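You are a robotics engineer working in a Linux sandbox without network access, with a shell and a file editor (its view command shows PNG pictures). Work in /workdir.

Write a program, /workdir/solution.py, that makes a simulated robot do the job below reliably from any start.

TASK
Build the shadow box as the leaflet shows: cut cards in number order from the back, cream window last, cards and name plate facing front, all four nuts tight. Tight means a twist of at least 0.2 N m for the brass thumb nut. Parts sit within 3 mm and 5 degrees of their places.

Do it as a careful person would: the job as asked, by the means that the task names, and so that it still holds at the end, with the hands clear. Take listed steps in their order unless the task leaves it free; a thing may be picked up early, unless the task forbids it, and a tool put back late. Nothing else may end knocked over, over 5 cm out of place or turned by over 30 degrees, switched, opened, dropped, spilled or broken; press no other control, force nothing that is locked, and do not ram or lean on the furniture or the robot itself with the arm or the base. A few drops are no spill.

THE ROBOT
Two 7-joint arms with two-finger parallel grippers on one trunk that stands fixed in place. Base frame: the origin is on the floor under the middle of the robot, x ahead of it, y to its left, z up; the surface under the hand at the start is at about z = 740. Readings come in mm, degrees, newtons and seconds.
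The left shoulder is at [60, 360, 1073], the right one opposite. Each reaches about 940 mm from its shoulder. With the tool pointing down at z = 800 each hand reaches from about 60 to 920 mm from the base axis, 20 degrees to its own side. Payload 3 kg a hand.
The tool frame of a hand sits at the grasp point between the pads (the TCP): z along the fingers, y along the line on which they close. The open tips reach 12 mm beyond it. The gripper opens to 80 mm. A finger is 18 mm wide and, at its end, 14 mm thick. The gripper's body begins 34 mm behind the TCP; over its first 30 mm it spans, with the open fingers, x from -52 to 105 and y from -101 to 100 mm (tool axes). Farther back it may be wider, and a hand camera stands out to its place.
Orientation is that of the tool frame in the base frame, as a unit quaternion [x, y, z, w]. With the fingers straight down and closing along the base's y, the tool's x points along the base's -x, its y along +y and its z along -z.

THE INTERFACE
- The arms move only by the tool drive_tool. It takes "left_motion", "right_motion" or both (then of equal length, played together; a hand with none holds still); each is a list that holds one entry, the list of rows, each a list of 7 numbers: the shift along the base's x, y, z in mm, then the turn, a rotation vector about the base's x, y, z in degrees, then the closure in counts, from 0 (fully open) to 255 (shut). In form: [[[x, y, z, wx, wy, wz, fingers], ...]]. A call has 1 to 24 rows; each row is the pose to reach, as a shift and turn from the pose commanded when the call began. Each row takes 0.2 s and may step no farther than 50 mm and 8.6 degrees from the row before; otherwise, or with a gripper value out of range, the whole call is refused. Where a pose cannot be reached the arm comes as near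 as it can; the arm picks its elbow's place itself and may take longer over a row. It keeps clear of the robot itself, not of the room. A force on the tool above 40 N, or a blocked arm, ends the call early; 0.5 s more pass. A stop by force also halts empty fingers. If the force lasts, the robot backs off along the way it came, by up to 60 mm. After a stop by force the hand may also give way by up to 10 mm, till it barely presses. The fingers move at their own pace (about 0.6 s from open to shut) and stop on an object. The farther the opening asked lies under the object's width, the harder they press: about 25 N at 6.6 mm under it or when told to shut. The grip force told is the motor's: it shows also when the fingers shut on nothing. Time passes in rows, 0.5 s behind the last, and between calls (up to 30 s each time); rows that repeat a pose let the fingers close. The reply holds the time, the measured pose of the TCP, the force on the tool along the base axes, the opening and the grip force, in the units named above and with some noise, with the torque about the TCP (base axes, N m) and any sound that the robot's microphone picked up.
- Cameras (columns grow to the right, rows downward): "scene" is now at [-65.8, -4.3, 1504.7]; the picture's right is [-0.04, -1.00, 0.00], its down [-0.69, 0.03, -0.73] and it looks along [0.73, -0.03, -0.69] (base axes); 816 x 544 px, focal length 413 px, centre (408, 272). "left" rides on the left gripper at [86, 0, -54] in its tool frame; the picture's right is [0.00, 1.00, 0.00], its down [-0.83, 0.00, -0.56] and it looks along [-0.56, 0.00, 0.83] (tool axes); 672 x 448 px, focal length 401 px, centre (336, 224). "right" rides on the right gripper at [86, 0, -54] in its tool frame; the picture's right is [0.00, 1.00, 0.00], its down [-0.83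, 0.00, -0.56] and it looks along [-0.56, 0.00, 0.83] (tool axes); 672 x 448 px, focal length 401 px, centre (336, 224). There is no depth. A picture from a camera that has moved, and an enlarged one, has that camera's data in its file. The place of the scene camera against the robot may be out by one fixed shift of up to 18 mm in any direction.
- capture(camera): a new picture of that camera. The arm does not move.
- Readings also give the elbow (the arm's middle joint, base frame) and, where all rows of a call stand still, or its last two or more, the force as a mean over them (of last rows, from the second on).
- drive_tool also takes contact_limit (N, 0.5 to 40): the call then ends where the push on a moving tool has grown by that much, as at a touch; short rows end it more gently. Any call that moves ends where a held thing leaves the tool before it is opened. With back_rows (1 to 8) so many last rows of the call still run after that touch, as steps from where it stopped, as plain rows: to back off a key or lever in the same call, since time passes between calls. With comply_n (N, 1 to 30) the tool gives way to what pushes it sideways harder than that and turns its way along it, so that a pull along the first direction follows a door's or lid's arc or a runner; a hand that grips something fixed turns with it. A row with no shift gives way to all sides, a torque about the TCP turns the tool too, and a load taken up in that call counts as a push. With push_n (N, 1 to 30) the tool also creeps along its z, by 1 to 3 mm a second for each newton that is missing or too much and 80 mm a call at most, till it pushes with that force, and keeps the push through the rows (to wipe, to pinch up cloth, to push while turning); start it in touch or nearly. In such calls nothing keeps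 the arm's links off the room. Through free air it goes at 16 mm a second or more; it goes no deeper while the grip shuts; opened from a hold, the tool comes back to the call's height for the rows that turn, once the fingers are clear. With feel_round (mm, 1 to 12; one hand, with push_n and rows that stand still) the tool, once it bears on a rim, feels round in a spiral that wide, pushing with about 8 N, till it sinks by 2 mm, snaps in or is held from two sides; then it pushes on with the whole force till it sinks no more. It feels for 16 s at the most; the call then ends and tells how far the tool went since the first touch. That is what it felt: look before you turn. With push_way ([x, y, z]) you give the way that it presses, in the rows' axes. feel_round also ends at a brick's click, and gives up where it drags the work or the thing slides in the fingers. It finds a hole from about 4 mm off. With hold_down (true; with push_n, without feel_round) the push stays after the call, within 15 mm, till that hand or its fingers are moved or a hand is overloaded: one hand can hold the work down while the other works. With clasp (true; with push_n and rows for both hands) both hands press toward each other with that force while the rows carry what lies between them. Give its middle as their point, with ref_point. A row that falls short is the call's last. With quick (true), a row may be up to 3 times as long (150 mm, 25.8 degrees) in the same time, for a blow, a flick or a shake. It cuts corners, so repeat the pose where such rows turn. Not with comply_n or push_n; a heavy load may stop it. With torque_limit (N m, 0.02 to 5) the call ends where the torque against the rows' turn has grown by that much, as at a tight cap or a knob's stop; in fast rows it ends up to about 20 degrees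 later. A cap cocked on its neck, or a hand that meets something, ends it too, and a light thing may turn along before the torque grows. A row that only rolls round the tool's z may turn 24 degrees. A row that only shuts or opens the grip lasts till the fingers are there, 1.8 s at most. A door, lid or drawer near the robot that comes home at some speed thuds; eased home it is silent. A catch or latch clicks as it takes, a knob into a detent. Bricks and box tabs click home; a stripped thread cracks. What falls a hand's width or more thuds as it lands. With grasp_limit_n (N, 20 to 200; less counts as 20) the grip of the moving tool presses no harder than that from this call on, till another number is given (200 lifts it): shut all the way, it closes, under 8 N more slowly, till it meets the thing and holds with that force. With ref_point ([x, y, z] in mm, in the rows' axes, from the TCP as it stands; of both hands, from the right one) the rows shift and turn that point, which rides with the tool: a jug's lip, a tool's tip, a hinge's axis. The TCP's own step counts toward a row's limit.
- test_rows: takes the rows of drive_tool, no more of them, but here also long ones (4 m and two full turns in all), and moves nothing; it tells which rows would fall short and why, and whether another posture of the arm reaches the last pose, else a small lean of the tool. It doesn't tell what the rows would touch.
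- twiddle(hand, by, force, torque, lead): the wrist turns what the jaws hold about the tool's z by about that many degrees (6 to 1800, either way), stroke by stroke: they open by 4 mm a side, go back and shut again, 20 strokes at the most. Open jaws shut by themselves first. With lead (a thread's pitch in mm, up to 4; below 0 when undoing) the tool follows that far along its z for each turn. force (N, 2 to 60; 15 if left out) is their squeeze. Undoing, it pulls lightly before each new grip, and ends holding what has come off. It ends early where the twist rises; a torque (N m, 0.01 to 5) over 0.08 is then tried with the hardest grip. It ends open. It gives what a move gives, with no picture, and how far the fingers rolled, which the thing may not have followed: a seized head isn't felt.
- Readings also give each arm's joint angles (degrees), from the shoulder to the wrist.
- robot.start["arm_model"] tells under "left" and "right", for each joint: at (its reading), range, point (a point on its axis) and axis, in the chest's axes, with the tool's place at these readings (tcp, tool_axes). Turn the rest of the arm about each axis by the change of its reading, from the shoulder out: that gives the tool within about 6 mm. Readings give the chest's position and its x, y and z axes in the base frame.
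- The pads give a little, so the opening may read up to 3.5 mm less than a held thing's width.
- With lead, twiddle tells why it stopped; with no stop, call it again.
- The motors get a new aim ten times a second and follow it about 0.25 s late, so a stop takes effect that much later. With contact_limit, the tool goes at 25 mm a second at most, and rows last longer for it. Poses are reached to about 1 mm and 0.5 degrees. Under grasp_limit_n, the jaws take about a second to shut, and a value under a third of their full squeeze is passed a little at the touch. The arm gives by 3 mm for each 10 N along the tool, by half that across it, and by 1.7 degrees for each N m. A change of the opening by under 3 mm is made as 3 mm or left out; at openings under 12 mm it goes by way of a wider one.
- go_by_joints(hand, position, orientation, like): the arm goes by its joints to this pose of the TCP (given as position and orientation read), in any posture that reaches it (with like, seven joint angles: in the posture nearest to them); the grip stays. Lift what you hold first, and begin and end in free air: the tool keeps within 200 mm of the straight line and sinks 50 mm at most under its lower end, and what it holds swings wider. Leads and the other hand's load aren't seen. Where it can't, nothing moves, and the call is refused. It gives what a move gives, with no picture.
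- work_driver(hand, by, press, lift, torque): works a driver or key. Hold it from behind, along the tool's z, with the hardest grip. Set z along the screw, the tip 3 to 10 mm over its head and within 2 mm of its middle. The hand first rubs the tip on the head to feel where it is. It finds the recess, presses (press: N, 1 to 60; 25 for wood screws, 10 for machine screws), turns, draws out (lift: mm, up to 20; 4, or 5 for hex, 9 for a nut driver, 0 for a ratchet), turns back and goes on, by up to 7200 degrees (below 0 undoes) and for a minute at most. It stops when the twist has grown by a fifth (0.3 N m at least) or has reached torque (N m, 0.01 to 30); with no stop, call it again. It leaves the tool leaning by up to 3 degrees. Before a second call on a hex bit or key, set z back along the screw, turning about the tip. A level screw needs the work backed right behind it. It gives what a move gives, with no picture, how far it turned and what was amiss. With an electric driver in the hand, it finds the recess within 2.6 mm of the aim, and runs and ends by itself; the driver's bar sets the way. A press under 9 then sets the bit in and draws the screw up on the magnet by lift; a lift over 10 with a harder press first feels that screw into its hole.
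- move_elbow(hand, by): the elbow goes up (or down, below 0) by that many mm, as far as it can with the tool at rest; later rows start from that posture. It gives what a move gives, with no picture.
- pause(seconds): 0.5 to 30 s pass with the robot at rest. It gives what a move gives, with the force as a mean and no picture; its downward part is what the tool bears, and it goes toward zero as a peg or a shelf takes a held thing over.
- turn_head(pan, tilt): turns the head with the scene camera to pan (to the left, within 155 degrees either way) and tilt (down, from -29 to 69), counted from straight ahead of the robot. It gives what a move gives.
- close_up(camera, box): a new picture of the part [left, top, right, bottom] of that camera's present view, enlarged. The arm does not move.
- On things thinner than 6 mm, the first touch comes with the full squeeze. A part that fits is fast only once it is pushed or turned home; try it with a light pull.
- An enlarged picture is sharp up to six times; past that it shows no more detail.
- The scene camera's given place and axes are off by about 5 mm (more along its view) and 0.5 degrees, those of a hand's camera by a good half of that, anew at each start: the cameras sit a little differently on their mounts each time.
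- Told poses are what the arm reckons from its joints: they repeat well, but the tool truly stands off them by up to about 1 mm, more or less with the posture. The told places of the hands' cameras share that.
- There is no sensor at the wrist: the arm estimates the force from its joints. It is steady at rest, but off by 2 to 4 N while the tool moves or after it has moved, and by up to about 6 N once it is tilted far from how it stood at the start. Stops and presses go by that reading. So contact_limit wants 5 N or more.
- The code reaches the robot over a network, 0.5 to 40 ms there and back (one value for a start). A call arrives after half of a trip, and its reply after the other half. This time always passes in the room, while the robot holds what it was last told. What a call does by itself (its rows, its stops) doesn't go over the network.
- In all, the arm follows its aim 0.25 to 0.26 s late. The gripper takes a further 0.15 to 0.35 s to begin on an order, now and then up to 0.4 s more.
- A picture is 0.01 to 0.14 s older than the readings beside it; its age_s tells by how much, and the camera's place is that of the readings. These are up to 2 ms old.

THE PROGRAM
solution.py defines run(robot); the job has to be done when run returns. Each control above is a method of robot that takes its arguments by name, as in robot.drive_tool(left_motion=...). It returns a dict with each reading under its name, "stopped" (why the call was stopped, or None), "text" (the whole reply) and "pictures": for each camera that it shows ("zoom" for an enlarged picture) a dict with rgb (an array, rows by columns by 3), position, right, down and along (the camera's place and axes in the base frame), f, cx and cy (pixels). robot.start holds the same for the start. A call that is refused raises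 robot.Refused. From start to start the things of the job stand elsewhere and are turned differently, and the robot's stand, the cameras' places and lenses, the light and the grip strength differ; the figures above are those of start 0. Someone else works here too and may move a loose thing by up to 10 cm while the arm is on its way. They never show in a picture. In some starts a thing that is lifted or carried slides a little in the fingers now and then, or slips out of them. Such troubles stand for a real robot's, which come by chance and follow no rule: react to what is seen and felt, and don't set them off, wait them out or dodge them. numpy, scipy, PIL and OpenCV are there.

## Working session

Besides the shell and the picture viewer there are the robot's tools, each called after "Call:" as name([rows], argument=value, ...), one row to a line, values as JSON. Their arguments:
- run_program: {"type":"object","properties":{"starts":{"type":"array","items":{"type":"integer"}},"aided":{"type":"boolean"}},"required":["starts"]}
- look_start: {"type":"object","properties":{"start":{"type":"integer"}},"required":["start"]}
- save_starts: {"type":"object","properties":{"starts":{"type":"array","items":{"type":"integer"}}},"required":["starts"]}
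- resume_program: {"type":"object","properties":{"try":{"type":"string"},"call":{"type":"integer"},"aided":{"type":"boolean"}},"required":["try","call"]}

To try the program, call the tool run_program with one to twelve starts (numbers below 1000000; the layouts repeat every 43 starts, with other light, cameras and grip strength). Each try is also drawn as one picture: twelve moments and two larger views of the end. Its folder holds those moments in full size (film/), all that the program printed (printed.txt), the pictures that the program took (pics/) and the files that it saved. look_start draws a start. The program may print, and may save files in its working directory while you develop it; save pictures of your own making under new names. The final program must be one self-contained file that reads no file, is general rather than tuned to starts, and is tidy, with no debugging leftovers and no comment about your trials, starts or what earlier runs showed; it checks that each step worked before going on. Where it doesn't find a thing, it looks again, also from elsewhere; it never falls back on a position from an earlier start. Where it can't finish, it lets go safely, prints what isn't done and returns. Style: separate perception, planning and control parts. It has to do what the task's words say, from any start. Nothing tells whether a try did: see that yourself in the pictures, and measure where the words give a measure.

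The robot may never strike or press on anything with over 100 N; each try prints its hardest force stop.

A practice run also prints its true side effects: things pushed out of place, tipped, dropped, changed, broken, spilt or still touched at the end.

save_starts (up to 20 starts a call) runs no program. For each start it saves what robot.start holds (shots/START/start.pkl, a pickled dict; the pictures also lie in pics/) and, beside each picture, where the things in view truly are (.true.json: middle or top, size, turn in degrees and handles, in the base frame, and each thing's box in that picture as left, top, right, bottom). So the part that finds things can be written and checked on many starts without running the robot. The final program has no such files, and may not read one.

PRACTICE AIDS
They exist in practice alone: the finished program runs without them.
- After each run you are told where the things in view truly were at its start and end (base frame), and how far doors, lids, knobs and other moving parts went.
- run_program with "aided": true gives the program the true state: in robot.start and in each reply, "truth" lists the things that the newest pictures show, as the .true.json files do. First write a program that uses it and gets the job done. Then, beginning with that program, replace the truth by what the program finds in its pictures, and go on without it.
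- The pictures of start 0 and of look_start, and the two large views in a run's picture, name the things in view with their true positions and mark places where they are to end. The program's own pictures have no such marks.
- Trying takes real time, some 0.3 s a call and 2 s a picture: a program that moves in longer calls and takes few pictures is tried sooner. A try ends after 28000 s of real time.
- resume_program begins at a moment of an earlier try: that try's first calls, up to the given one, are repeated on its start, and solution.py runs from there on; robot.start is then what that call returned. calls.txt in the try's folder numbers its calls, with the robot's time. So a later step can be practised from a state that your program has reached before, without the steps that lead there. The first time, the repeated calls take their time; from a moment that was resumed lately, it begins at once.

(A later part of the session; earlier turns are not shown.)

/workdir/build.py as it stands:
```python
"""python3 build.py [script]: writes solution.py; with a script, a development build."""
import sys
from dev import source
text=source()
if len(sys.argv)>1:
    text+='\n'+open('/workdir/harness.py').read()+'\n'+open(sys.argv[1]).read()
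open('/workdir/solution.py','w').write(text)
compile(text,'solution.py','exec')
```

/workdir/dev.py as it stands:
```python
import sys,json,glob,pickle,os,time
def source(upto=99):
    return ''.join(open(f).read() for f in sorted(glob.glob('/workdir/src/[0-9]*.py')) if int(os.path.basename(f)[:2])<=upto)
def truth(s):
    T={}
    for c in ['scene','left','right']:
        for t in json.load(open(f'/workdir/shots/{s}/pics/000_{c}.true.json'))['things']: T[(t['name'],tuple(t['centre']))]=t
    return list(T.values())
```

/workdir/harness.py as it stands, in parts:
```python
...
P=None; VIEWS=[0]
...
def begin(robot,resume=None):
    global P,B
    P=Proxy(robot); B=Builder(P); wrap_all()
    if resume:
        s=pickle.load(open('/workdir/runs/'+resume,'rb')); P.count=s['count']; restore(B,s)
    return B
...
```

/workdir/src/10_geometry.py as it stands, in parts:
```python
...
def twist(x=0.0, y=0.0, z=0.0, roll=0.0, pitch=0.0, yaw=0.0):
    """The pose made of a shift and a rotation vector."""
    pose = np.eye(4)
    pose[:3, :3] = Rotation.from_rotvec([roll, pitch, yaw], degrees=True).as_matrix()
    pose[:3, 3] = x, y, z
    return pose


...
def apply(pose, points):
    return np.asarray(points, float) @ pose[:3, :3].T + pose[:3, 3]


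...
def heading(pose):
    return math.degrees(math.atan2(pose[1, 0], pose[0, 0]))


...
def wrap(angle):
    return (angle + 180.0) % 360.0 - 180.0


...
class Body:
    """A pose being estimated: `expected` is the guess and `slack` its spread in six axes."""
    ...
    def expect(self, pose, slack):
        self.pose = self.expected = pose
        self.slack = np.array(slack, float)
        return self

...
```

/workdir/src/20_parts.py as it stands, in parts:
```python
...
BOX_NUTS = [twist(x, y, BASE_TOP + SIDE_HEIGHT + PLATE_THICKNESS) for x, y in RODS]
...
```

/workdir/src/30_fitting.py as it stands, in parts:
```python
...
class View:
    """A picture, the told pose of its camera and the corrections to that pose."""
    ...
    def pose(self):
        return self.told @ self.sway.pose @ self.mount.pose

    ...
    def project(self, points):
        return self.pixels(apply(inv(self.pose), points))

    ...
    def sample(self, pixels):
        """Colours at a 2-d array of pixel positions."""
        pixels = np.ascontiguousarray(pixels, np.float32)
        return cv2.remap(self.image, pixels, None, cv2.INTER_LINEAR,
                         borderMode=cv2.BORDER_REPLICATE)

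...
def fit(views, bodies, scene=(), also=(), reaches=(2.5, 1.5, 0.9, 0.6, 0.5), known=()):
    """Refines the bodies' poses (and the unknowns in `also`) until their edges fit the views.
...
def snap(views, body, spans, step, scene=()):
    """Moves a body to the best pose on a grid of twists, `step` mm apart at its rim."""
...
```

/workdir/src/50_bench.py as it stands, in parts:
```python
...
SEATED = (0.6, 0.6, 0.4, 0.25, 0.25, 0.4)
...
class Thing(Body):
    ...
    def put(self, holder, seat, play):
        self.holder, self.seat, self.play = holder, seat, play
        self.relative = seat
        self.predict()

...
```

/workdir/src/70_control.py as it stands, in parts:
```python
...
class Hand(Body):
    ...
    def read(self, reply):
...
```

```bash
cd /workdir; cat $(ls -d runs/*/ | tail -1)printed.txt | cut -c1-170
```

```text
grip 200 [ 573.7 -280.7  895.7] [2.4, 1.1, -0.7] [0.03, 0.44, -0.01] 24.8 33.2 None
   push [ 573.7 -280.7  895.7] [1.9, 0.9, 1.5] [-0.25, 0.36, -0.19] 24.8 33.1 None
   push [ 573.7 -280.7  895.7] [0.3, 0.3, 6.4] [-0.05, 0.45, -0.17] 24.8 32.8 None
   push [ 573.7 -280.7  895.7] [-0.8, 0.2, 8.9] [-0.08, 0.46, -0.1] 24.8 32.7 None
   push [ 573.7 -280.7  895.7] [-2.9, 0.0, 13.6] [-0.12, 0.44, -0.13] 24.8 32.9 None
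   push [ 573.8 -280.7  895.5] [-3.3, -0.1, 15.3] [-0.1, 0.45, -0.13] 24.8 33.0 None
   push [ 574.6 -280.7  894.2] [-2.5, -0.5, 15.1] [-0.06, 0.36, -0.24] 24.8 32.8 None
   push [ 575.  -280.6  892.2] [-3.5, -1.7, 15.2] [0.12, 0.23, -0.16] 24.8 32.8 None
back [ 573.8 -281.   895.6] [1.3, 0.0, -1.4] [-0.11, 0.26, -0.13] 38.9 0.0 None
grip 20 [ 573.8 -280.6  896.1] [0.3, -0.2, -0.3] [0.08, 0.08, -0.06] 25.0 19.9 None
   push [ 573.8 -280.6  896.1] [-0.6, -0.7, 1.9] [-0.02, 0.06, -0.15] 25.0 19.9 None
   push [ 573.8 -280.6  896.1] [-2.0, -0.8, 6.4] [0.06, 0.09, -0.15] 25.0 19.5 None
   push [ 573.9 -280.6  895.9] [-2.9, -0.8, 8.5] [0.04, 0.08, -0.15] 25.0 19.7 None
   push [ 574.3 -280.6  894.1] [-3.3, -0.7, 9.2] [-0.05, 0.07, -0.14] 25.2 19.9 None
   push [ 574.7 -280.6  892.8] [-1.6, 0.2, 9.7] [-0.25, 0.25, -0.1] 25.0 19.6 None
   push [ 574.8 -280.6  892.4] [0.4, 2.4, 9.9] [-0.18, 0.23, -0.04] 25.0 19.6 None
   push [ 574.9 -280.7  891. ] [0.2, 1.6, 11.2] [-0.09, 0.26, -0.09] 25.0 19.3 None
back [ 573.7 -281.3  896.1] [0.4, 0.4, -0.4] [-0.07, 0.08, -0.06] 39.1 0.1 None
over [ 574.  -280.6  907.5] [0.7, -0.3, -1.3] [0.16, 0.18, -0.17] 16.9 0.0 None
touch [ 574.2 -280.7  903.2] [1.6, 1.0, -0.4] [-0.2, 0.31, 0.02] 16.9 0.0 stopped in row 4 (right hand): the force on the tool changed by as much as was asked; the comman
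press [ 574.6 -280.6  902.9] [-7.8, -1.5, 28.6] [-0.08, 0.26, 0.02] 16.9 0.0 None
roll 0.30 15.8 [ 576.2 -280.5  903. ] [-3.5, -0.3, 26.7] [-0.15, 0.31, 0.02] 16.9 0.1 None
roll 0.25 15.7 [ 576.6 -281.4  902.9] [-0.1, -1.7, 24.6] [-0.24, 0.31, 0.1] 17.5 1.1 None
roll 0.20 15.8 [ 576.6 -281.6  903. ] [0.6, -1.2, 25.4] [-0.23, 0.18, 0.05] 17.6 2.0 None
roll 0.15 1.6 [ 576.6 -280.9  902.9] [2.7, 1.0, 1.2] [-0.22, 0.16, -0.07] 16.9 0.1 stopped in row 2 (right hand): the torque grew by the amount asked; the commanded pose 
roll 0.20 16.2 [ 576.2 -281.6  903.1] [0.8, -0.2, 1.6] [-0.07, 0.24, -0.09] 16.9 0.0 None
roll 0.15 16.0 [ 576.4 -281.3  902.9] [2.0, 0.9, 0.8] [-0.2, 0.35, -0.13] 16.9 0.0 None
roll 0.10 3.8 [ 576.4 -281.8  903. ] [1.2, 0.1, 0.7] [-0.09, 0.22, -0.04] 16.9 0.1 stopped in row 3 (right hand): the torque grew by the amount asked; the commanded pose 
```

```bash
cd /workdir; cat > d6.py <<'EOF'
def run(robot):
    b=begin(robot,'021_start26/mark_tight.pkl'); a=b.arms; h=a.right
    R=robot
    def go(z=0,d=0,c=255,n=1,hold=0,**k):
        rows=[[0,0,z*(i+1)/n,0,0,-d*(i+1)/n,c] for i in range(n)]
        r=R.drive_tool(right_motion=[rows+rows[-1:]*hold],**k); h0=heading(h.pose); h.read(r)
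        return r,round(wrap(h0-heading(h.pose)),1)
    def show(tag,r): print(tag,h.pose[:3,3],round(heading(h.pose),1),r['right_ft_force'],r['right_moment'],r['right_gripper_width'],r['right_gripper_force'],r['stopped'],flush=True)
    c=int(255*(1-39/80))
    r,_=go(0,0,255,2); r,_=go(0,0,255,2); r,_=go(0,0,c,2)
    go(0,-140,c,8)
    for lim in (30,45,70,120,199,200):
        r,_=go(0,0,255,2,grasp_limit_n=lim); r,_=go(0,0,255,8); show(f'grip {lim}',r)
        go(0,0,c,2)
    for w in (25,24,22,20,18,14,8,2):
        k=int(255*(1-w/80)); go(0,0,k,2); r,_=go(0,0,k,4); show(f'asked {w}',r); go(0,0,c,2)
    H=heading(h.pose)
    def pic(tag):
        d=wrap(heading(h.pose)-H); go(0,d,c,max(1,math.ceil(abs(d)/20)),2)
        r=R.close_up(camera='right',box=[256,310,424,422]); cv2.imwrite(f'k_{tag}.png',r['pictures']['zoom']['rgb'][:,:,::-1]); show('pic '+tag,r if 'right_moment' in r else go(0,0,c)[0])
    pic('0')
    r=R.twiddle(hand='right',by=30,force=60,torque=0.6); h.read(r); show('tw',r); print(r['text'][-200:]); pic('1')
    for j in range(3):
        for i in range(2):
            go(0,-50,c,3)
            rows=[[0,0,0,0,0,-20*(i+1),255] for i in range(6)]
            r=R.drive_tool(right_motion=[rows]); h.read(r); show('impact',r)
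            go(0,0,c,2); go(0,-70,c,4)
        pic(str(2+j))
EOF
python3 build.py d6.py
```

```text
(no output)
```

Call:
resume_program(try="021_start26", call=419)

```text
start 26: the program ran to its end; ended at 824 s after 86 calls; force stops 0; side effects: none; picture: runs/028_start26/film.png
truly, at the start (base frame, mm): shadow box base middle [664.0, -204.0, 814.0], turned -171.0 degrees; grooved side middle [665.0, -28.0, 808.0], turned 90.0 degrees; grooved side middle [665.0, -569.0, 814.0], turned -90.0 degrees; blue cut card middle [737.0, 87.0, 807.0], turned -90.0 degrees; yellow cut card middle [572.0, 87.0, 807.0], turned -90.0 degrees; purple cut card middle [667.0, 87.0, 807.0], turned -90.0 degrees; teal cut card middle [785.0, 87.0, 807.0], turned -90.0 degrees; beige cut card middle [620.0, 87.0, 807.0], turned -90.0 degrees; brown cut card middle [714.0, 87.0, 807.0], turned -90.0 degrees; red cut card middle [549.0, 87.0, 807.0], turned -90.0 degrees; white cut card middle [643.0, 87.0, 807.0], turned -90.0 degrees; pink cut card middle [761.0, 87.0, 807.0], turned -90.0 degrees; green cut card middle [596.0, 87.0, 808.0], turned -90.0 degrees; cream window card middle [690.0, 87.0, 808.0], turned -90.0 degrees; clear top plate middle [713.0, -438.0, 784.0], turned -90.0 degrees; brass name plate middle [560.0, -438.0, 769.0], turned -90.0 degrees
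truly, at the end (base frame, mm): shadow box base middle [505.0, -193.0, 814.0], turned -90.0 degrees; grooved side middle [514.0, -109.0, 818.0], turned 90.0 degrees; grooved side middle [513.0, -277.0, 818.0], turned -91.0 degrees; blue cut card middle [568.0, -195.0, 817.0], turned -90.0 degrees; yellow cut card middle [557.0, -195.0, 817.0], turned -90.0 degrees; purple cut card middle [546.0, -194.0, 817.0], turned -90.0 degrees; teal cut card middle [535.0, -193.0, 817.0], turned -90.0 degrees; beige cut card middle [524.0, -194.0, 817.0], turned -90.0 degrees; brown cut card middle [513.0, -194.0, 817.0], turned -90.0 degrees; red cut card middle [502.0, -192.0, 817.0], turned -90.0 degrees; white cut card middle [491.0, -193.0, 817.0], turned -90.0 degrees; pink cut card middle [480.0, -193.0, 817.0], turned -90.0 degrees; green cut card middle [469.0, -193.0, 817.0], turned -90.0 degrees; cream window card middle [458.0, -194.0, 817.0], turned -90.0 degrees; clear top plate middle [513.0, -193.0, 888.0], turned -90.0 degrees; brass name plate middle [429.0, -193.0, 766.0], turned -90.0 degrees
grip 30 [ 573.6 -280.7  895.7] 4.1 [2.1, 1.8, -0.3] [-0.23, 0.28, -0.2] 24.8 32.6 None
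grip 45 [ 573.6 -280.7  895.7] 4.1 [2.4, 1.2, -0.1] [0.08, 0.39, -0.09] 24.8 33.1 None
grip 70 [ 573.6 -280.7  895.7] 4.0 [2.1, 1.5, -0.1] [-0.26, 0.3, -0.16] 24.8 32.6 None
grip 120 [ 573.6 -280.7  895.7] 4.0 [2.7, 0.9, -0.3] [-0.14, 0.3, -0.26] 24.8 33.0 None
grip 199 [ 573.6 -280.7  895.7] 3.9 [2.3, 0.9, -0.3] [0.12, 0.37, -0.11] 24.8 33.1 None
grip 200 [ 573.6 -280.7  895.7] 3.9 [2.5, 0.9, -0.2] [0.01, 0.33, -0.2] 24.8 33.1 None
asked 25 [ 573.5 -280.7  895.7] 3.9 [2.3, 1.2, -0.2] [-0.09, 0.34, -0.11] 25.4 2.6 None
asked 24 [ 573.5 -280.7  895.7] 3.8 [2.3, 1.3, -0.2] [-0.19, 0.32, -0.17] 25.0 18.3 None
asked 22 [ 573.5 -280.7  895.7] 4.4 [1.6, 1.7, -0.5] [-0.18, 0.14, -0.07] 25.0 19.2 None
asked 20 [ 573.5 -280.7  895.6] 4.2 [2.1, 1.3, -0.7] [-0.25, 0.11, -0.23] 24.8 26.2 None
asked 18 [ 573.5 -280.8  895.6] 4.2 [1.5, 1.8, 0.0] [-0.05, 0.18, -0.04] 24.8 32.8 None
asked 14 [ 573.5 -280.8  895.6] 4.2 [1.4, 1.9, 0.0] [-0.06, 0.19, -0.03] 24.8 33.1 None
asked 8 [ 573.5 -280.8  895.6] 4.1 [1.5, 1.6, -0.1] [-0.03, 0.2, -0.04] 24.8 32.8 None
asked 2 [ 573.5 -280.8  895.6] 4.1 [2.0, 1.6, -0.7] [-0.33, 0.12, -0.21] 24.8 33.2 None
pic 0 [ 573.5 -280.8  895.6] 4.1 [1.7, 1.7, -0.6] [-0.18, 0.15, -0.11] 38.9 0.0 None
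tw [ 574.  -280.7  895.4] -25.7 [0.9, 0.6, -0.1] [-0.07, 0.17, -0.16] 38.9 0.0 None
.1]
right_elbow: [205.1, -362.0, 1365.9]
chest position: [0.1, 0.1, 1073.0]
chest axes: [[1.0, 0.0, 0.0], [0.0, 1.0, 0.0], [0.0, 0.0, 1.0]]
head pan, tilt: [-7.9, 42.9]
fingers rolled: 30.0
strokes: 1
pic 1 [ 574.1 -280.9  895.5] 3.9 [-0.1, 1.6, -1.2] [-0.2, 0.14, -0.05] 38.9 0.0 None
impact [ 574.2 -281.1  895.3] -66.0 [1.9, 0.1, -1.3] [-0.13, -0.02, 0.06] 24.8 32.9 None
impact [ 574.  -280.7  895.6] -66.2 [1.0, 1.6, -1.3] [0.02, 0.08, -0.1] 24.8 33.2 None
pic 2 [ 573.9 -281.1  895.8] 3.9 [1.1, 0.3, -0.1] [-0.09, 0.23, -0.19] 38.9 0.0 None
impact [ 574.3 -281.3  895.4] -66.2 [0.7, 0.5, -0.8] [-0.16, 0.2, 0.06] 24.8 33.5 None
impact [ 574.  -280.8  895.4] -66.2 [2.2, 0.8, -1.6] [0.17, -0.09, -0.01] 24.5 33.3 None
pic 3 [ 573.9 -280.7  895.5] 3.6 [0.8, 0.7, -1.0] [0.0, 0.15, -0.14] 39.4 0.1 None
impact [ 574.1 -281.1  895.6] -66.2 [1.7, 0.8, -1.4] [0.11, -0.01, -0.05] 24.7 33.0 None
impact [ 574.3 -281.1  895.6] -66.3 [1.6, 1.0, -1.3] [-0.22, 0.03, 0.08] 24.7 33.4 None
pic 4 [ 574.4 -280.7  895.9] 3.6 [0.9, 1.1, -1.9] [-0.11, 0.09, -0.02] 39.6 0.0 None
```

```bash
cd /workdir; D=$(ls -d runs/*/ | tail -1); cat ${D}printed.txt | cut -c1-170; python3 - <<EOF
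import cv2,glob,numpy as np
fs=sorted(glob.glob('${D}k_*.png'))
rows=[cv2.resize(cv2.imread(f)[60:180,180:500],None,fx=3,fy=1,interpolation=cv2.INTER_CUBIC) for f in fs]
cv2.imwrite('/tmp/a.png',np.vstack(rows))
EOF
```

```text
grip 30 [ 573.6 -280.7  895.7] 4.1 [2.1, 1.8, -0.3] [-0.23, 0.28, -0.2] 24.8 32.6 None
grip 45 [ 573.6 -280.7  895.7] 4.1 [2.4, 1.2, -0.1] [0.08, 0.39, -0.09] 24.8 33.1 None
grip 70 [ 573.6 -280.7  895.7] 4.0 [2.1, 1.5, -0.1] [-0.26, 0.3, -0.16] 24.8 32.6 None
grip 120 [ 573.6 -280.7  895.7] 4.0 [2.7, 0.9, -0.3] [-0.14, 0.3, -0.26] 24.8 33.0 None
grip 199 [ 573.6 -280.7  895.7] 3.9 [2.3, 0.9, -0.3] [0.12, 0.37, -0.11] 24.8 33.1 None
grip 200 [ 573.6 -280.7  895.7] 3.9 [2.5, 0.9, -0.2] [0.01, 0.33, -0.2] 24.8 33.1 None
asked 25 [ 573.5 -280.7  895.7] 3.9 [2.3, 1.2, -0.2] [-0.09, 0.34, -0.11] 25.4 2.6 None
asked 24 [ 573.5 -280.7  895.7] 3.8 [2.3, 1.3, -0.2] [-0.19, 0.32, -0.17] 25.0 18.3 None
asked 22 [ 573.5 -280.7  895.7] 4.4 [1.6, 1.7, -0.5] [-0.18, 0.14, -0.07] 25.0 19.2 None
asked 20 [ 573.5 -280.7  895.6] 4.2 [2.1, 1.3, -0.7] [-0.25, 0.11, -0.23] 24.8 26.2 None
asked 18 [ 573.5 -280.8  895.6] 4.2 [1.5, 1.8, 0.0] [-0.05, 0.18, -0.04] 24.8 32.8 None
asked 14 [ 573.5 -280.8  895.6] 4.2 [1.4, 1.9, 0.0] [-0.06, 0.19, -0.03] 24.8 33.1 None
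asked 8 [ 573.5 -280.8  895.6] 4.1 [1.5, 1.6, -0.1] [-0.03, 0.2, -0.04] 24.8 32.8 None
asked 2 [ 573.5 -280.8  895.6] 4.1 [2.0, 1.6, -0.7] [-0.33, 0.12, -0.21] 24.8 33.2 None
pic 0 [ 573.5 -280.8  895.6] 4.1 [1.7, 1.7, -0.6] [-0.18, 0.15, -0.11] 38.9 0.0 None
tw [ 574.  -280.7  895.4] -25.7 [0.9, 0.6, -0.1] [-0.07, 0.17, -0.16] 38.9 0.0 None
.1]
right_elbow: [205.1, -362.0, 1365.9]
chest position: [0.1, 0.1, 1073.0]
chest axes: [[1.0, 0.0, 0.0], [0.0, 1.0, 0.0], [0.0, 0.0, 1.0]]
head pan, tilt: [-7.9, 42.9]
fingers rolled: 30.0
strokes: 1
pic 1 [ 574.1 -280.9  895.5] 3.9 [-0.1, 1.6, -1.2] [-0.2, 0.14, -0.05] 38.9 0.0 None
impact [ 574.2 -281.1  895.3] -66.0 [1.9, 0.1, -1.3] [-0.13, -0.02, 0.06] 24.8 32.9 None
impact [ 574.  -280.7  895.6] -66.2 [1.0, 1.6, -1.3] [0.02, 0.08, -0.1] 24.8 33.2 None
pic 2 [ 573.9 -281.1  895.8] 3.9 [1.1, 0.3, -0.1] [-0.09, 0.23, -0.19] 38.9 0.0 None
impact [ 574.3 -281.3  895.4] -66.2 [0.7, 0.5, -0.8] [-0.16, 0.2, 0.06] 24.8 33.5 None
impact [ 574.  -280.8  895.4] -66.2 [2.2, 0.8, -1.6] [0.17, -0.09, -0.01] 24.5 33.3 None
pic 3 [ 573.9 -280.7  895.5] 3.6 [0.8, 0.7, -1.0] [0.0, 0.15, -0.14] 39.4 0.1 None
impact [ 574.1 -281.1  895.6] -66.2 [1.7, 0.8, -1.4] [0.11, -0.01, -0.05] 24.7 33.0 None
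impact [ 574.3 -281.1  895.6] -66.3 [1.6, 1.0, -1.3] [-0.22, 0.03, 0.08] 24.7 33.4 None
pic 4 [ 574.4 -280.7  895.9] 3.6 [0.9, 1.1, -1.9] [-0.11, 0.09, -0.02] 39.6 0.0 None
```

View /tmp/a.png

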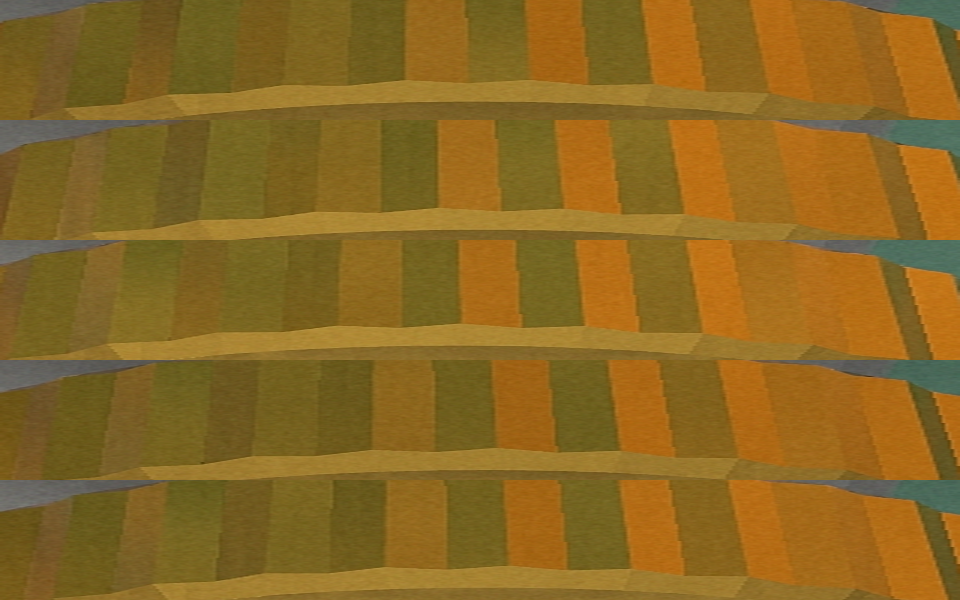

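```bash
cd /workdir; cat > knurl.py <<'EOF'
def knurl(b,h,nut):
    r=P.r.close_up(camera=h.name,box=[256,310,424,422]); pic=r['pictures']['zoom']
    v=View(pic,b.cameras.mounts[h.name],(0.4,0.4,0.4,0.04,0.04,0.04),[])
    body=Body(nut.shape,twist(*nut.pose[:3,3])); snap([v],body,(3,3,2,0,0,0),0.5)
    s,=fit([v],[body.expect(body.pose,(1,1,1,0.01,0.01,0.01))],reaches=(1.0,0.6,0.3,0.2))
    eye=apply(inv(body.pose),v.pose[:3,3]); a0=math.degrees(math.atan2(eye[1],eye[0]))
    ang=a0+np.arange(-40,40,0.2); pts=np.array([np.c_[12.85*np.cos(np.radians(ang)),12.85*np.sin(np.radians(ang)),np.full(len(ang),z)] for z in np.arange(5,10.1,0.25)])
    prof=v.sample(v.project(apply(body.pose,pts))).mean(0)
    g=norm(gaussian_filter1d(prof,2,axis=0,order=1),axis=1); g=np.sqrt(g)
    z=((g-g.mean())*np.hanning(len(g))*np.exp(1j*np.radians(ang*72))).sum()
    return math.degrees(np.angle(z))/72, abs(z)/g.sum(), s, pic
class Knurl:
    def __init__(s,b,h,nut): s.a=(b,h,nut); s.total=0; s.last=knurl(*s.a)[0]
    def __call__(s,mid):
        p,q,sh,pic=knurl(*s.a); d=(s.last-p-mid+2.5)%5-2.5+mid; s.total+=d; s.last=p
        return f'nut {d:5.2f} total {s.total:6.2f} q {q:.2f} {sh:.2f}'
EOF
cat knurl.py > d6.py; cat >> d6.py <<'EOF'
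def run(robot):
    b=begin(robot,'021_start26/mark_tight.pkl'); a=b.arms; h=a.right
    R=robot
    def go(z=0,d=0,c=255,n=1,hold=0,**k):
        rows=[[0,0,z*(i+1)/n,0,0,-d*(i+1)/n,c] for i in range(n)]
        r=R.drive_tool(right_motion=[rows+rows[-1:]*hold],**k); h0=heading(h.pose); h.read(r)
        return r,round(wrap(h0-heading(h.pose)),1)
    c=int(255*(1-39/80))
    nut=b.bench.nuts[1]; nut.put(b.bench.base,BOX_NUTS[1],SEATED)
    go(0,-140,c,8); go(0,0,255,2); go(0,0,255,2)
    K=Knurl(b,h,nut)
    def steps(n,d):
        for i in range(n):
            r,t=go(0,d,255); print(f'hand {t:5.1f}',K(d/2),r['right_moment'][2],r['right_gripper_width'],r['right_gripper_force'],flush=True)
    steps(16,-3)
    go(0,0,c,2); go(0,0,255,2,grasp_limit_n=20); go(0,0,255,4); print('G20',K(0))
    steps(26,3)
    go(0,0,c,2); go(0,0,255,2,grasp_limit_n=200); go(0,0,255,4); print('G33',K(0))
    steps(20,3)
    go(0,0,c,2)
EOF
python3 build.py d6.py
```

```text
(no output)
```

Call:
resume_program(try="021_start26", call=419)

```text
start 26: the program ran to its end; ended at 774 s after 137 calls; force stops 0; side effects: none; picture: runs/029_start26/film.png
truly, at the start (base frame, mm): shadow box base middle [664.0, -204.0, 814.0], turned -171.0 degrees; grooved side middle [665.0, -28.0, 808.0], turned 90.0 degrees; grooved side middle [665.0, -569.0, 814.0], turned -90.0 degrees; blue cut card middle [737.0, 87.0, 807.0], turned -90.0 degrees; yellow cut card middle [572.0, 87.0, 807.0], turned -90.0 degrees; purple cut card middle [667.0, 87.0, 807.0], turned -90.0 degrees; teal cut card middle [785.0, 87.0, 807.0], turned -90.0 degrees; beige cut card middle [620.0, 87.0, 807.0], turned -90.0 degrees; brown cut card middle [714.0, 87.0, 807.0], turned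 -90.0 degrees; red cut card middle [549.0, 87.0, 807.0], turned -90.0 degrees; white cut card middle [643.0, 87.0, 807.0], turned -90.0 degrees; pink cut card middle [761.0, 87.0, 807.0], turned -90.0 degrees; green cut card middle [596.0, 87.0, 808.0], turned -90.0 degrees; cream window card middle [690.0, 87.0, 808.0], turned -90.0 degrees; clear top plate middle [713.0, -438.0, 784.0], turned -90.0 degrees; brass name plate middle [560.0, -438.0, 769.0], turned -90.0 degrees
truly, at the end (base frame, mm): shadow box base middle [505.0, -193.0, 814.0], turned -90.0 degrees; grooved side middle [514.0, -109.0, 818.0], turned 90.0 degrees; grooved side middle [513.0, -277.0, 818.0], turned -90.0 degrees; blue cut card middle [568.0, -195.0, 817.0], turned -90.0 degrees; yellow cut card middle [557.0, -195.0, 817.0], turned -90.0 degrees; purple cut card middle [546.0, -194.0, 817.0], turned -90.0 degrees; teal cut card middle [535.0, -193.0, 817.0], turned -90.0 degrees; beige cut card middle [524.0, -194.0, 817.0], turned -90.0 degrees; brown cut card middle [513.0, -194.0, 817.0], turned -90.0 degrees; red cut card middle [502.0, -192.0, 817.0], turned -90.0 degrees; white cut card middle [491.0, -193.0, 817.0], turned -90.0 degrees; pink cut card middle [480.0, -193.0, 817.0], turned -90.0 degrees; green cut card middle [469.0, -193.0, 817.0], turned -90.0 degrees; cream window card middle [458.0, -193.0, 817.0], turned -90.0 degrees; clear top plate middle [513.0, -193.0, 888.0], turned -90.0 degrees; brass name plate middle [429.0, -193.0, 766.0], turned -90.0 degrees
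 25.0 18.7
hand   2.8 nut  2.72 total -27.19 q 0.18 1.00 -0.08 25.0 19.5
hand   2.9 nut  2.85 total -24.34 q 0.18 1.00 -0.04 25.0 19.2
hand   3.1 nut  2.46 total -21.88 q 0.16 1.00 0.08 25.0 19.7
hand   3.0 nut  2.20 total -19.67 q 0.20 0.99 -0.15 25.0 19.4
hand   2.8 nut  1.95 total -17.72 q 0.19 1.00 -0.11 25.0 19.5
hand   3.0 nut  1.85 total -15.87 q 0.22 1.00 0.07 25.0 18.8
hand   3.1 nut  2.63 total -13.24 q 0.23 1.00 0.08 24.8 18.7
hand   3.0 nut  2.44 total -10.80 q 0.23 1.00 0.0 24.8 19.2
hand   2.9 nut  2.27 total  -8.53 q 0.26 0.99 -0.13 24.8 18.9
hand   3.1 nut  1.95 total  -6.58 q 0.25 1.00 0.13 24.8 18.7
hand   2.9 nut -0.04 total  -6.62 q 0.25 1.00 -0.01 24.8 19.1
hand   3.2 nut  0.14 total  -6.48 q 0.24 1.00 0.05 25.0 19.0
hand   3.0 nut  0.05 total  -6.43 q 0.27 1.00 0.11 25.0 18.9
hand   3.0 nut -0.02 total  -6.45 q 0.26 0.99 -0.05 24.8 18.5
hand   3.0 nut  0.12 total  -6.33 q 0.25 1.00 -0.03 25.0 19.6
hand   3.1 nut  0.01 total  -6.33 q 0.25 1.00 0.03 25.0 19.6
hand   2.8 nut  0.22 total  -6.11 q 0.24 1.00 0.03 25.0 19.2
hand   2.8 nut  0.07 total  -6.04 q 0.24 0.97 -0.01 25.2 19.8
hand   3.1 nut  0.05 total  -5.99 q 0.23 0.99 -0.05 25.4 20.9
hand   3.3 nut  0.03 total  -5.96 q 0.23 1.00 -0.06 25.4 20.6
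G33 nut -0.03 total  -5.99 q 0.23 1.00
hand   2.9 nut  0.07 total  -5.92 q 0.21 1.00 0.04 25.0 33.3
hand   2.9 nut  0.07 total  -5.84 q 0.22 0.99 0.01 24.8 33.2
hand   3.0 nut  0.04 total  -5.80 q 0.22 1.00 0.02 24.8 32.5
hand   3.2 nut  0.13 total  -5.67 q 0.21 1.00 0.14 24.8 33.3
hand   3.0 nut  1.45 total  -4.22 q 0.21 1.00 0.23 24.7 32.8
hand   2.8 nut  2.20 total  -2.02 q 0.20 1.00 0.19 24.7 32.7
hand   2.8 nut  1.95 total  -0.07 q 0.20 1.00 0.3 24.7 33.0
hand   3.2 nut  1.79 total   1.71 q 0.21 1.00 0.11 24.5 33.0
hand   3.2 nut  0.11 total   1.83 q 0.21 1.00 0.12 24.7 32.8
hand   3.1 nut  0.09 total   1.92 q 0.21 1.00 0.16 24.8 33.1
hand   2.8 nut  0.08 total   2.00 q 0.21 0.99 0.07 24.5 32.5
hand   2.9 nut  0.02 total   2.03 q 0.21 1.00 -0.04 24.7 33.2
hand   3.0 nut  0.18 total   2.21 q 0.22 1.00 0.09 24.8 33.1
hand   2.6 nut  0.12 total   2.32 q 0.22 1.00 0.04 24.8 33.0
hand   3.3 nut  0.21 total   2.53 q 0.23 1.00 0.27 24.8 33.2
hand   2.7 nut  0.57 total   3.10 q 0.23 1.00 0.21 24.8 33.5
hand   3.3 nut  0.20 total   3.30 q 0.22 1.00 0.1 25.0 32.6
hand   3.2 nut  0.19 total   3.49 q 0.22 1.00 0.12 25.0 33.2
hand   3.1 nut -0.03 total   3.46 q 0.23 1.00 -0.01 25.0 33.1
hand   3.1 nut  0.08 total   3.54 q 0.22 1.00 0.04 24.8 32.9
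```

```bash
cd /workdir; D=$(ls -d runs/*/ | tail -1); cat ${D}printed.txt | cut -c1-170
```

```text
hand  -2.4 nut -2.34 total  -2.34 q 0.25 0.99 -0.07 24.8 33.8
hand  -3.1 nut -3.05 total  -5.39 q 0.24 1.00 -0.32 24.8 33.1
hand  -3.2 nut -3.20 total  -8.59 q 0.24 0.99 -0.27 24.8 33.2
hand  -2.8 nut -2.89 total -11.48 q 0.22 0.99 -0.22 24.8 33.2
hand  -3.0 nut -2.99 total -14.47 q 0.22 1.00 -0.32 24.8 32.9
hand  -3.1 nut -3.07 total -17.55 q 0.21 1.00 -0.05 24.8 32.4
hand  -3.3 nut -3.20 total -20.75 q 0.19 0.99 -0.06 24.8 33.5
hand  -2.9 nut -2.96 total -23.71 q 0.20 1.00 0.06 24.8 32.8
hand  -3.1 nut -3.23 total -26.94 q 0.18 0.97 -0.03 24.8 33.0
hand  -2.8 nut -2.73 total -29.67 q 0.17 0.99 -0.09 24.8 32.8
hand  -3.1 nut -3.09 total -32.76 q 0.17 0.99 -0.13 24.8 33.1
hand  -3.2 nut -3.13 total -35.89 q 0.17 1.00 0.05 24.8 33.4
hand  -2.8 nut -2.86 total -38.75 q 0.19 0.97 -0.08 24.8 33.2
hand  -3.1 nut -3.02 total -41.77 q 0.17 0.99 -0.09 24.8 33.2
hand  -3.0 nut -3.21 total -44.98 q 0.15 0.99 -0.03 24.8 32.9
hand  -3.0 nut -2.94 total -47.92 q 0.16 1.00 0.02 24.8 32.3
G20 nut  0.02 total -47.90 q 0.15 0.99
hand   2.9 nut  2.77 total -45.13 q 0.16 1.00 -0.13 25.0 19.3
hand   3.0 nut  3.03 total -42.10 q 0.18 1.00 -0.14 25.0 19.3
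hand   3.2 nut  3.09 total -39.02 q 0.15 1.00 -0.17 25.0 19.2
hand   2.8 nut  2.90 total -36.12 q 0.18 1.00 -0.22 25.0 19.1
hand   3.2 nut  3.18 total -32.94 q 0.18 1.00 -0.09 25.0 19.8
hand   3.0 nut  3.02 total -29.91 q 0.18 1.00 -0.17 25.0 18.7
hand   2.8 nut  2.72 total -27.19 q 0.18 1.00 -0.08 25.0 19.5
hand   2.9 nut  2.85 total -24.34 q 0.18 1.00 -0.04 25.0 19.2
hand   3.1 nut  2.46 total -21.88 q 0.16 1.00 0.08 25.0 19.7
hand   3.0 nut  2.20 total -19.67 q 0.20 0.99 -0.15 25.0 19.4
hand   2.8 nut  1.95 total -17.72 q 0.19 1.00 -0.11 25.0 19.5
hand   3.0 nut  1.85 total -15.87 q 0.22 1.00 0.07 25.0 18.8
hand   3.1 nut  2.63 total -13.24 q 0.23 1.00 0.08 24.8 18.7
hand   3.0 nut  2.44 total -10.80 q 0.23 1.00 0.0 24.8 19.2
hand   2.9 nut  2.27 total  -8.53 q 0.26 0.99 -0.13 24.8 18.9
hand   3.1 nut  1.95 total  -6.58 q 0.25 1.00 0.13 24.8 18.7
hand   2.9 nut -0.04 total  -6.62 q 0.25 1.00 -0.01 24.8 19.1
hand   3.2 nut  0.14 total  -6.48 q 0.24 1.00 0.05 25.0 19.0
hand   3.0 nut  0.05 total  -6.43 q 0.27 1.00 0.11 25.0 18.9
hand   3.0 nut -0.02 total  -6.45 q 0.26 0.99 -0.05 24.8 18.5
hand   3.0 nut  0.12 total  -6.33 q 0.25 1.00 -0.03 25.0 19.6
hand   3.1 nut  0.01 total  -6.33 q 0.25 1.00 0.03 25.0 19.6
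hand   2.8 nut  0.22 total  -6.11 q 0.24 1.00 0.03 25.0 19.2
hand   2.8 nut  0.07 total  -6.04 q 0.24 0.97 -0.01 25.2 19.8
hand   3.1 nut  0.05 total  -5.99 q 0.23 0.99 -0.05 25.4 20.9
hand   3.3 nut  0.03 total  -5.96 q 0.23 1.00 -0.06 25.4 20.6
G33 nut -0.03 total  -5.99 q 0.23 1.00
hand   2.9 nut  0.07 total  -5.92 q 0.21 1.00 0.04 25.0 33.3
hand   2.9 nut  0.07 total  -5.84 q 0.22 0.99 0.01 24.8 33.2
hand   3.0 nut  0.04 total  -5.80 q 0.22 1.00 0.02 24.8 32.5
hand   3.2 nut  0.13 total  -5.67 q 0.21 1.00 0.14 24.8 33.3
hand   3.0 nut  1.45 total  -4.22 q 0.21 1.00 0.23 24.7 32.8
hand   2.8 nut  2.20 total  -2.02 q 0.20 1.00 0.19 24.7 32.7
hand   2.8 nut  1.95 total  -0.07 q 0.20 1.00 0.3 24.7 33.0
hand   3.2 nut  1.79 total   1.71 q 0.21 1.00 0.11 24.5 33.0
hand   3.2 nut  0.11 total   1.83 q 0.21 1.00 0.12 24.7 32.8
hand   3.1 nut  0.09 total   1.92 q 0.21 1.00 0.16 24.8 33.1
hand   2.8 nut  0.08 total   2.00 q 0.21 0.99 0.07 24.5 32.5
hand   2.9 nut  0.02 total   2.03 q 0.21 1.00 -0.04 24.7 33.2
hand   3.0 nut  0.18 total   2.21 q 0.22 1.00 0.09 24.8 33.1
hand   2.6 nut  0.12 total   2.32 q 0.22 1.00 0.04 24.8 33.0
hand   3.3 nut  0.21 total   2.53 q 0.23 1.00 0.27 24.8 33.2
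hand   2.7 nut  0.57 total   3.10 q 0.23 1.00 0.21 24.8 33.5
hand   3.3 nut  0.20 total   3.30 q 0.22 1.00 0.1 25.0 32.6
hand   3.2 nut  0.19 total   3.49 q 0.22 1.00 0.12 25.0 33.2
hand   3.1 nut -0.03 total   3.46 q 0.23 1.00 -0.01 25.0 33.1
hand   3.1 nut  0.08 total   3.54 q 0.22 1.00 0.04 24.8 32.9
```

```bash
cd /workdir; ls; wc -l src/*.py; cat build.py; cat harness.py
```

```text
__pycache__
build.py
d1.py
d2.py
d3.py
d4.py
d5.py
d6.py
dev.py
dims.py
dims2.py
dims3.py
geo.py
harness.py
kin.py
knurl.py
lib0.py
lib1.py
mont.py
off.py
pics
runs
shots
solution.py
src
start0
t_bot.py
t_cal.py
t_cal2.py
t_col.py
t_disc.py
t_find.py
t_fing.py
t_tr.py
t_tray.py
tab.py
   15 src/00_head.py
  151 src/10_geometry.py
  141 src/20_parts.py
  221 src/30_fitting.py
   86 src/40_finding.py
  228 src/50_bench.py
  191 src/60_planning.py
  136 src/70_control.py
  175 src/80_job.py
 1344 total
"""python3 build.py [script]: writes solution.py; with a script, a development build."""
import sys
from dev import source
text=source()
if len(sys.argv)>1:
    text+='\n'+open('/workdir/harness.py').read()+'\n'+open(sys.argv[1]).read()
open('/workdir/solution.py','w').write(text)
compile(text,'solution.py','exec')
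# ---- development harness ----
import pickle, time, os, sys, json, traceback
np.set_printoptions(suppress=True, linewidth=200, precision=2)
class Proxy:
    def __init__(s, robot, count=0):
        s.r=robot; s.start=robot.start; s.Refused=robot.Refused; s.count=count; s.last=robot.start; s.verbose=False
    def __getattr__(s, name):
        def call(**k):
            r=getattr(s.r,name)(**k); s.count+=1
            if 'left_position' in r: s.last=r
            if r.get('stopped'): log('STOPPED',name,r['stopped'])
            extra=[l for l in r['text'].split('\n') if not any(w in l for w in ('_position','orientation','_ft_','moment','gripper','chest','head pan','mean force','joint','elbow','time:'))]
            if name not in('capture','close_up') and (extra and (s.verbose or any(w in r['text'].lower() for w in ('sound','thud','reach','click','crack')) or name!='drive_tool')): log(name,extra)
            return r
        return call
P=None; VIEWS=[0]
def log(*a): print(f"[{P.count} t={P.last['time']:.0f}]" if P else '',*a,flush=True)
def draw(view,bodies,scene=(),k=1.0):
    im=cv2.resize(view.image.astype(np.uint8)[:,:,::-1].copy(),None,fx=k,fy=k,interpolation=cv2.INTER_CUBIC)
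    for b in bodies:
        o=Outline(view,b,list(bodies)+list(scene)).search(1.0)
        for p,m in zip(o.pixels,o.matched()):
            cv2.circle(im,tuple((((p+.5)*k-.5)*16).astype(int)),14,(0,255,0) if m else (0,0,255),-1,cv2.LINE_AA,4)
    return im
def wrap_all():
    os.makedirs('v',exist_ok=True); os.makedirs('o',exist_ok=True)
    _v=Cameras._view
    def view(self,picture,camera):
        v=_v(self,picture,camera); v.tag=f'{P.count:04d}_{camera}'
        pickle.dump(dict(picture={k:(x if k!='rgb' else cv2.imencode('.png',x)[1]) for k,x in picture.items()},camera=camera,blocks=v.blocks,state=state(B)),open(f'v/{v.tag}.pkl','wb'))
        return v
    Cameras._view=view
    _t=Bench.track
    def track(self,fixture,views,*a):
        before=fixture.pose; t=time.time(); r=_t(self,fixture,views,*a)
        log('track',fixture.name,a,[v.tag for v in views],round(r,2),untwist(fixture.pose)[[0,1,5]],'moved',untwist(inv(before)@fixture.pose)[[0,1,5]],f'{time.time()-t:.1f}s')
        if r<0.7:
            b,o=self.assembly(fixture)
            for v in views: cv2.imwrite(f'o/{v.tag}_t.jpg',draw(v,[b],o))
        return r
    Bench.track=track
    _m=Bench.measure
    def measure(self,things,views,*a,**k):
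        self.predict(); before=[t.pose for t in things]; r=_m(self,things,views,*a,**k)
        log('measure',[v.tag for v in views],'sway',*[untwist(v.sway.pose)[:3] for v in views[:2]])
        for t,b,x in zip(things,before,r): print('      ',t.name,round(x,2),untwist(inv(b)@t.pose))
        for v in views: cv2.imwrite(f'o/{v.tag}_m.jpg',draw(v,things,self.things))
        return r
    Bench.measure=measure
    _c=Bench.calibrate
    def calibrate(self,a,b,c):
        t=time.time(); r=_c(self,a,b,c); print('      pads',[round(support([v],x),2) for v,x in c],'sways',*[untwist(v.sway.pose)[:3] for v in b]); log('calibrate',r,f'{time.time()-t:.1f}s')
        for c,m in B.cameras.mounts.items(): print('      ',c,untwist(m.pose))
        for f in self.fixtures: print('      ',f.name,untwist(f.pose))
        print('      ',[c.name.split()[0] for c in sorted(self.cards,key=lambda c:c.seat[0,3])])
        return r
    Bench.calibrate=calibrate
def state(b):
    return dict(things={t.name:(getattr(t.holder,'name','table'),t.seat,t.play,t.relative) for t in b.bench.things},mounts={c:m.pose for c,m in b.cameras.mounts.items()},
        hands={h.name:(h.aim,h.closure,h.pose,h.opening) for h in b.arms.hands},count=P.count,on_hand={h.name:p for h,p in b.cameras.on_hand.items()},
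        wide=None if b.cameras.wide is None else (b.cameras.wide.told,b.cameras.wide.focal,b.cameras.wide.centre),
        extra={k:v for k,v in vars(b).items() if k not in('arms','cameras','bench','steps') and isinstance(v,(int,float,bool,np.ndarray,type(None)))})
def restore(b,s):
    names={t.name:t for t in b.bench.things}; names.update({h.name:h for h in b.arms.hands}); names['table']=TABLE
    for h in b.arms.hands: h.aim,h.closure,h.pose,h.opening=s['hands'][h.name]
    for t in b.bench.things: h,seat,play,*rel=s['things'][t.name]; t.put(names[h],seat,play); t.relative=(rel+[seat])[0]; t.predict()
    for c,m in b.cameras.mounts.items(): m.pose=s['mounts'][c]
    b.cameras.on_hand={names[h]:p for h,p in s.get('on_hand',{}).items()}
    if s['wide']:
        w=View(dict(rgb=np.zeros((544,816,3)),f=1,cx=0,cy=0,right=[1,0,0],down=[0,1,0],along=[0,0,1],position=[0,0,0]),b.cameras.mounts['scene'],None,[])
        w.told,w.focal,w.centre=s['wide']; b.cameras.wide=w
    vars(b).update(s['extra'])
def mark(name):
    pickle.dump(state(B),open(f'mark_{name}.pkl','wb')); log('MARK',name)
def begin(robot,resume=None):
    global P,B
    P=Proxy(robot); B=Builder(P); wrap_all()
    if resume:
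        s=pickle.load(open('/workdir/runs/'+resume,'rb')); P.count=s['count']; restore(B,s)
    return B
def truth(*words):
    r=P.capture(camera='scene')
    for t in r.get('truth',[]):
        if any(w in t['name'] for w in words): print('   truth',t['name'],t['centre'],t['yaw'],t['tilt'],t.get('foot_top_z'))
```

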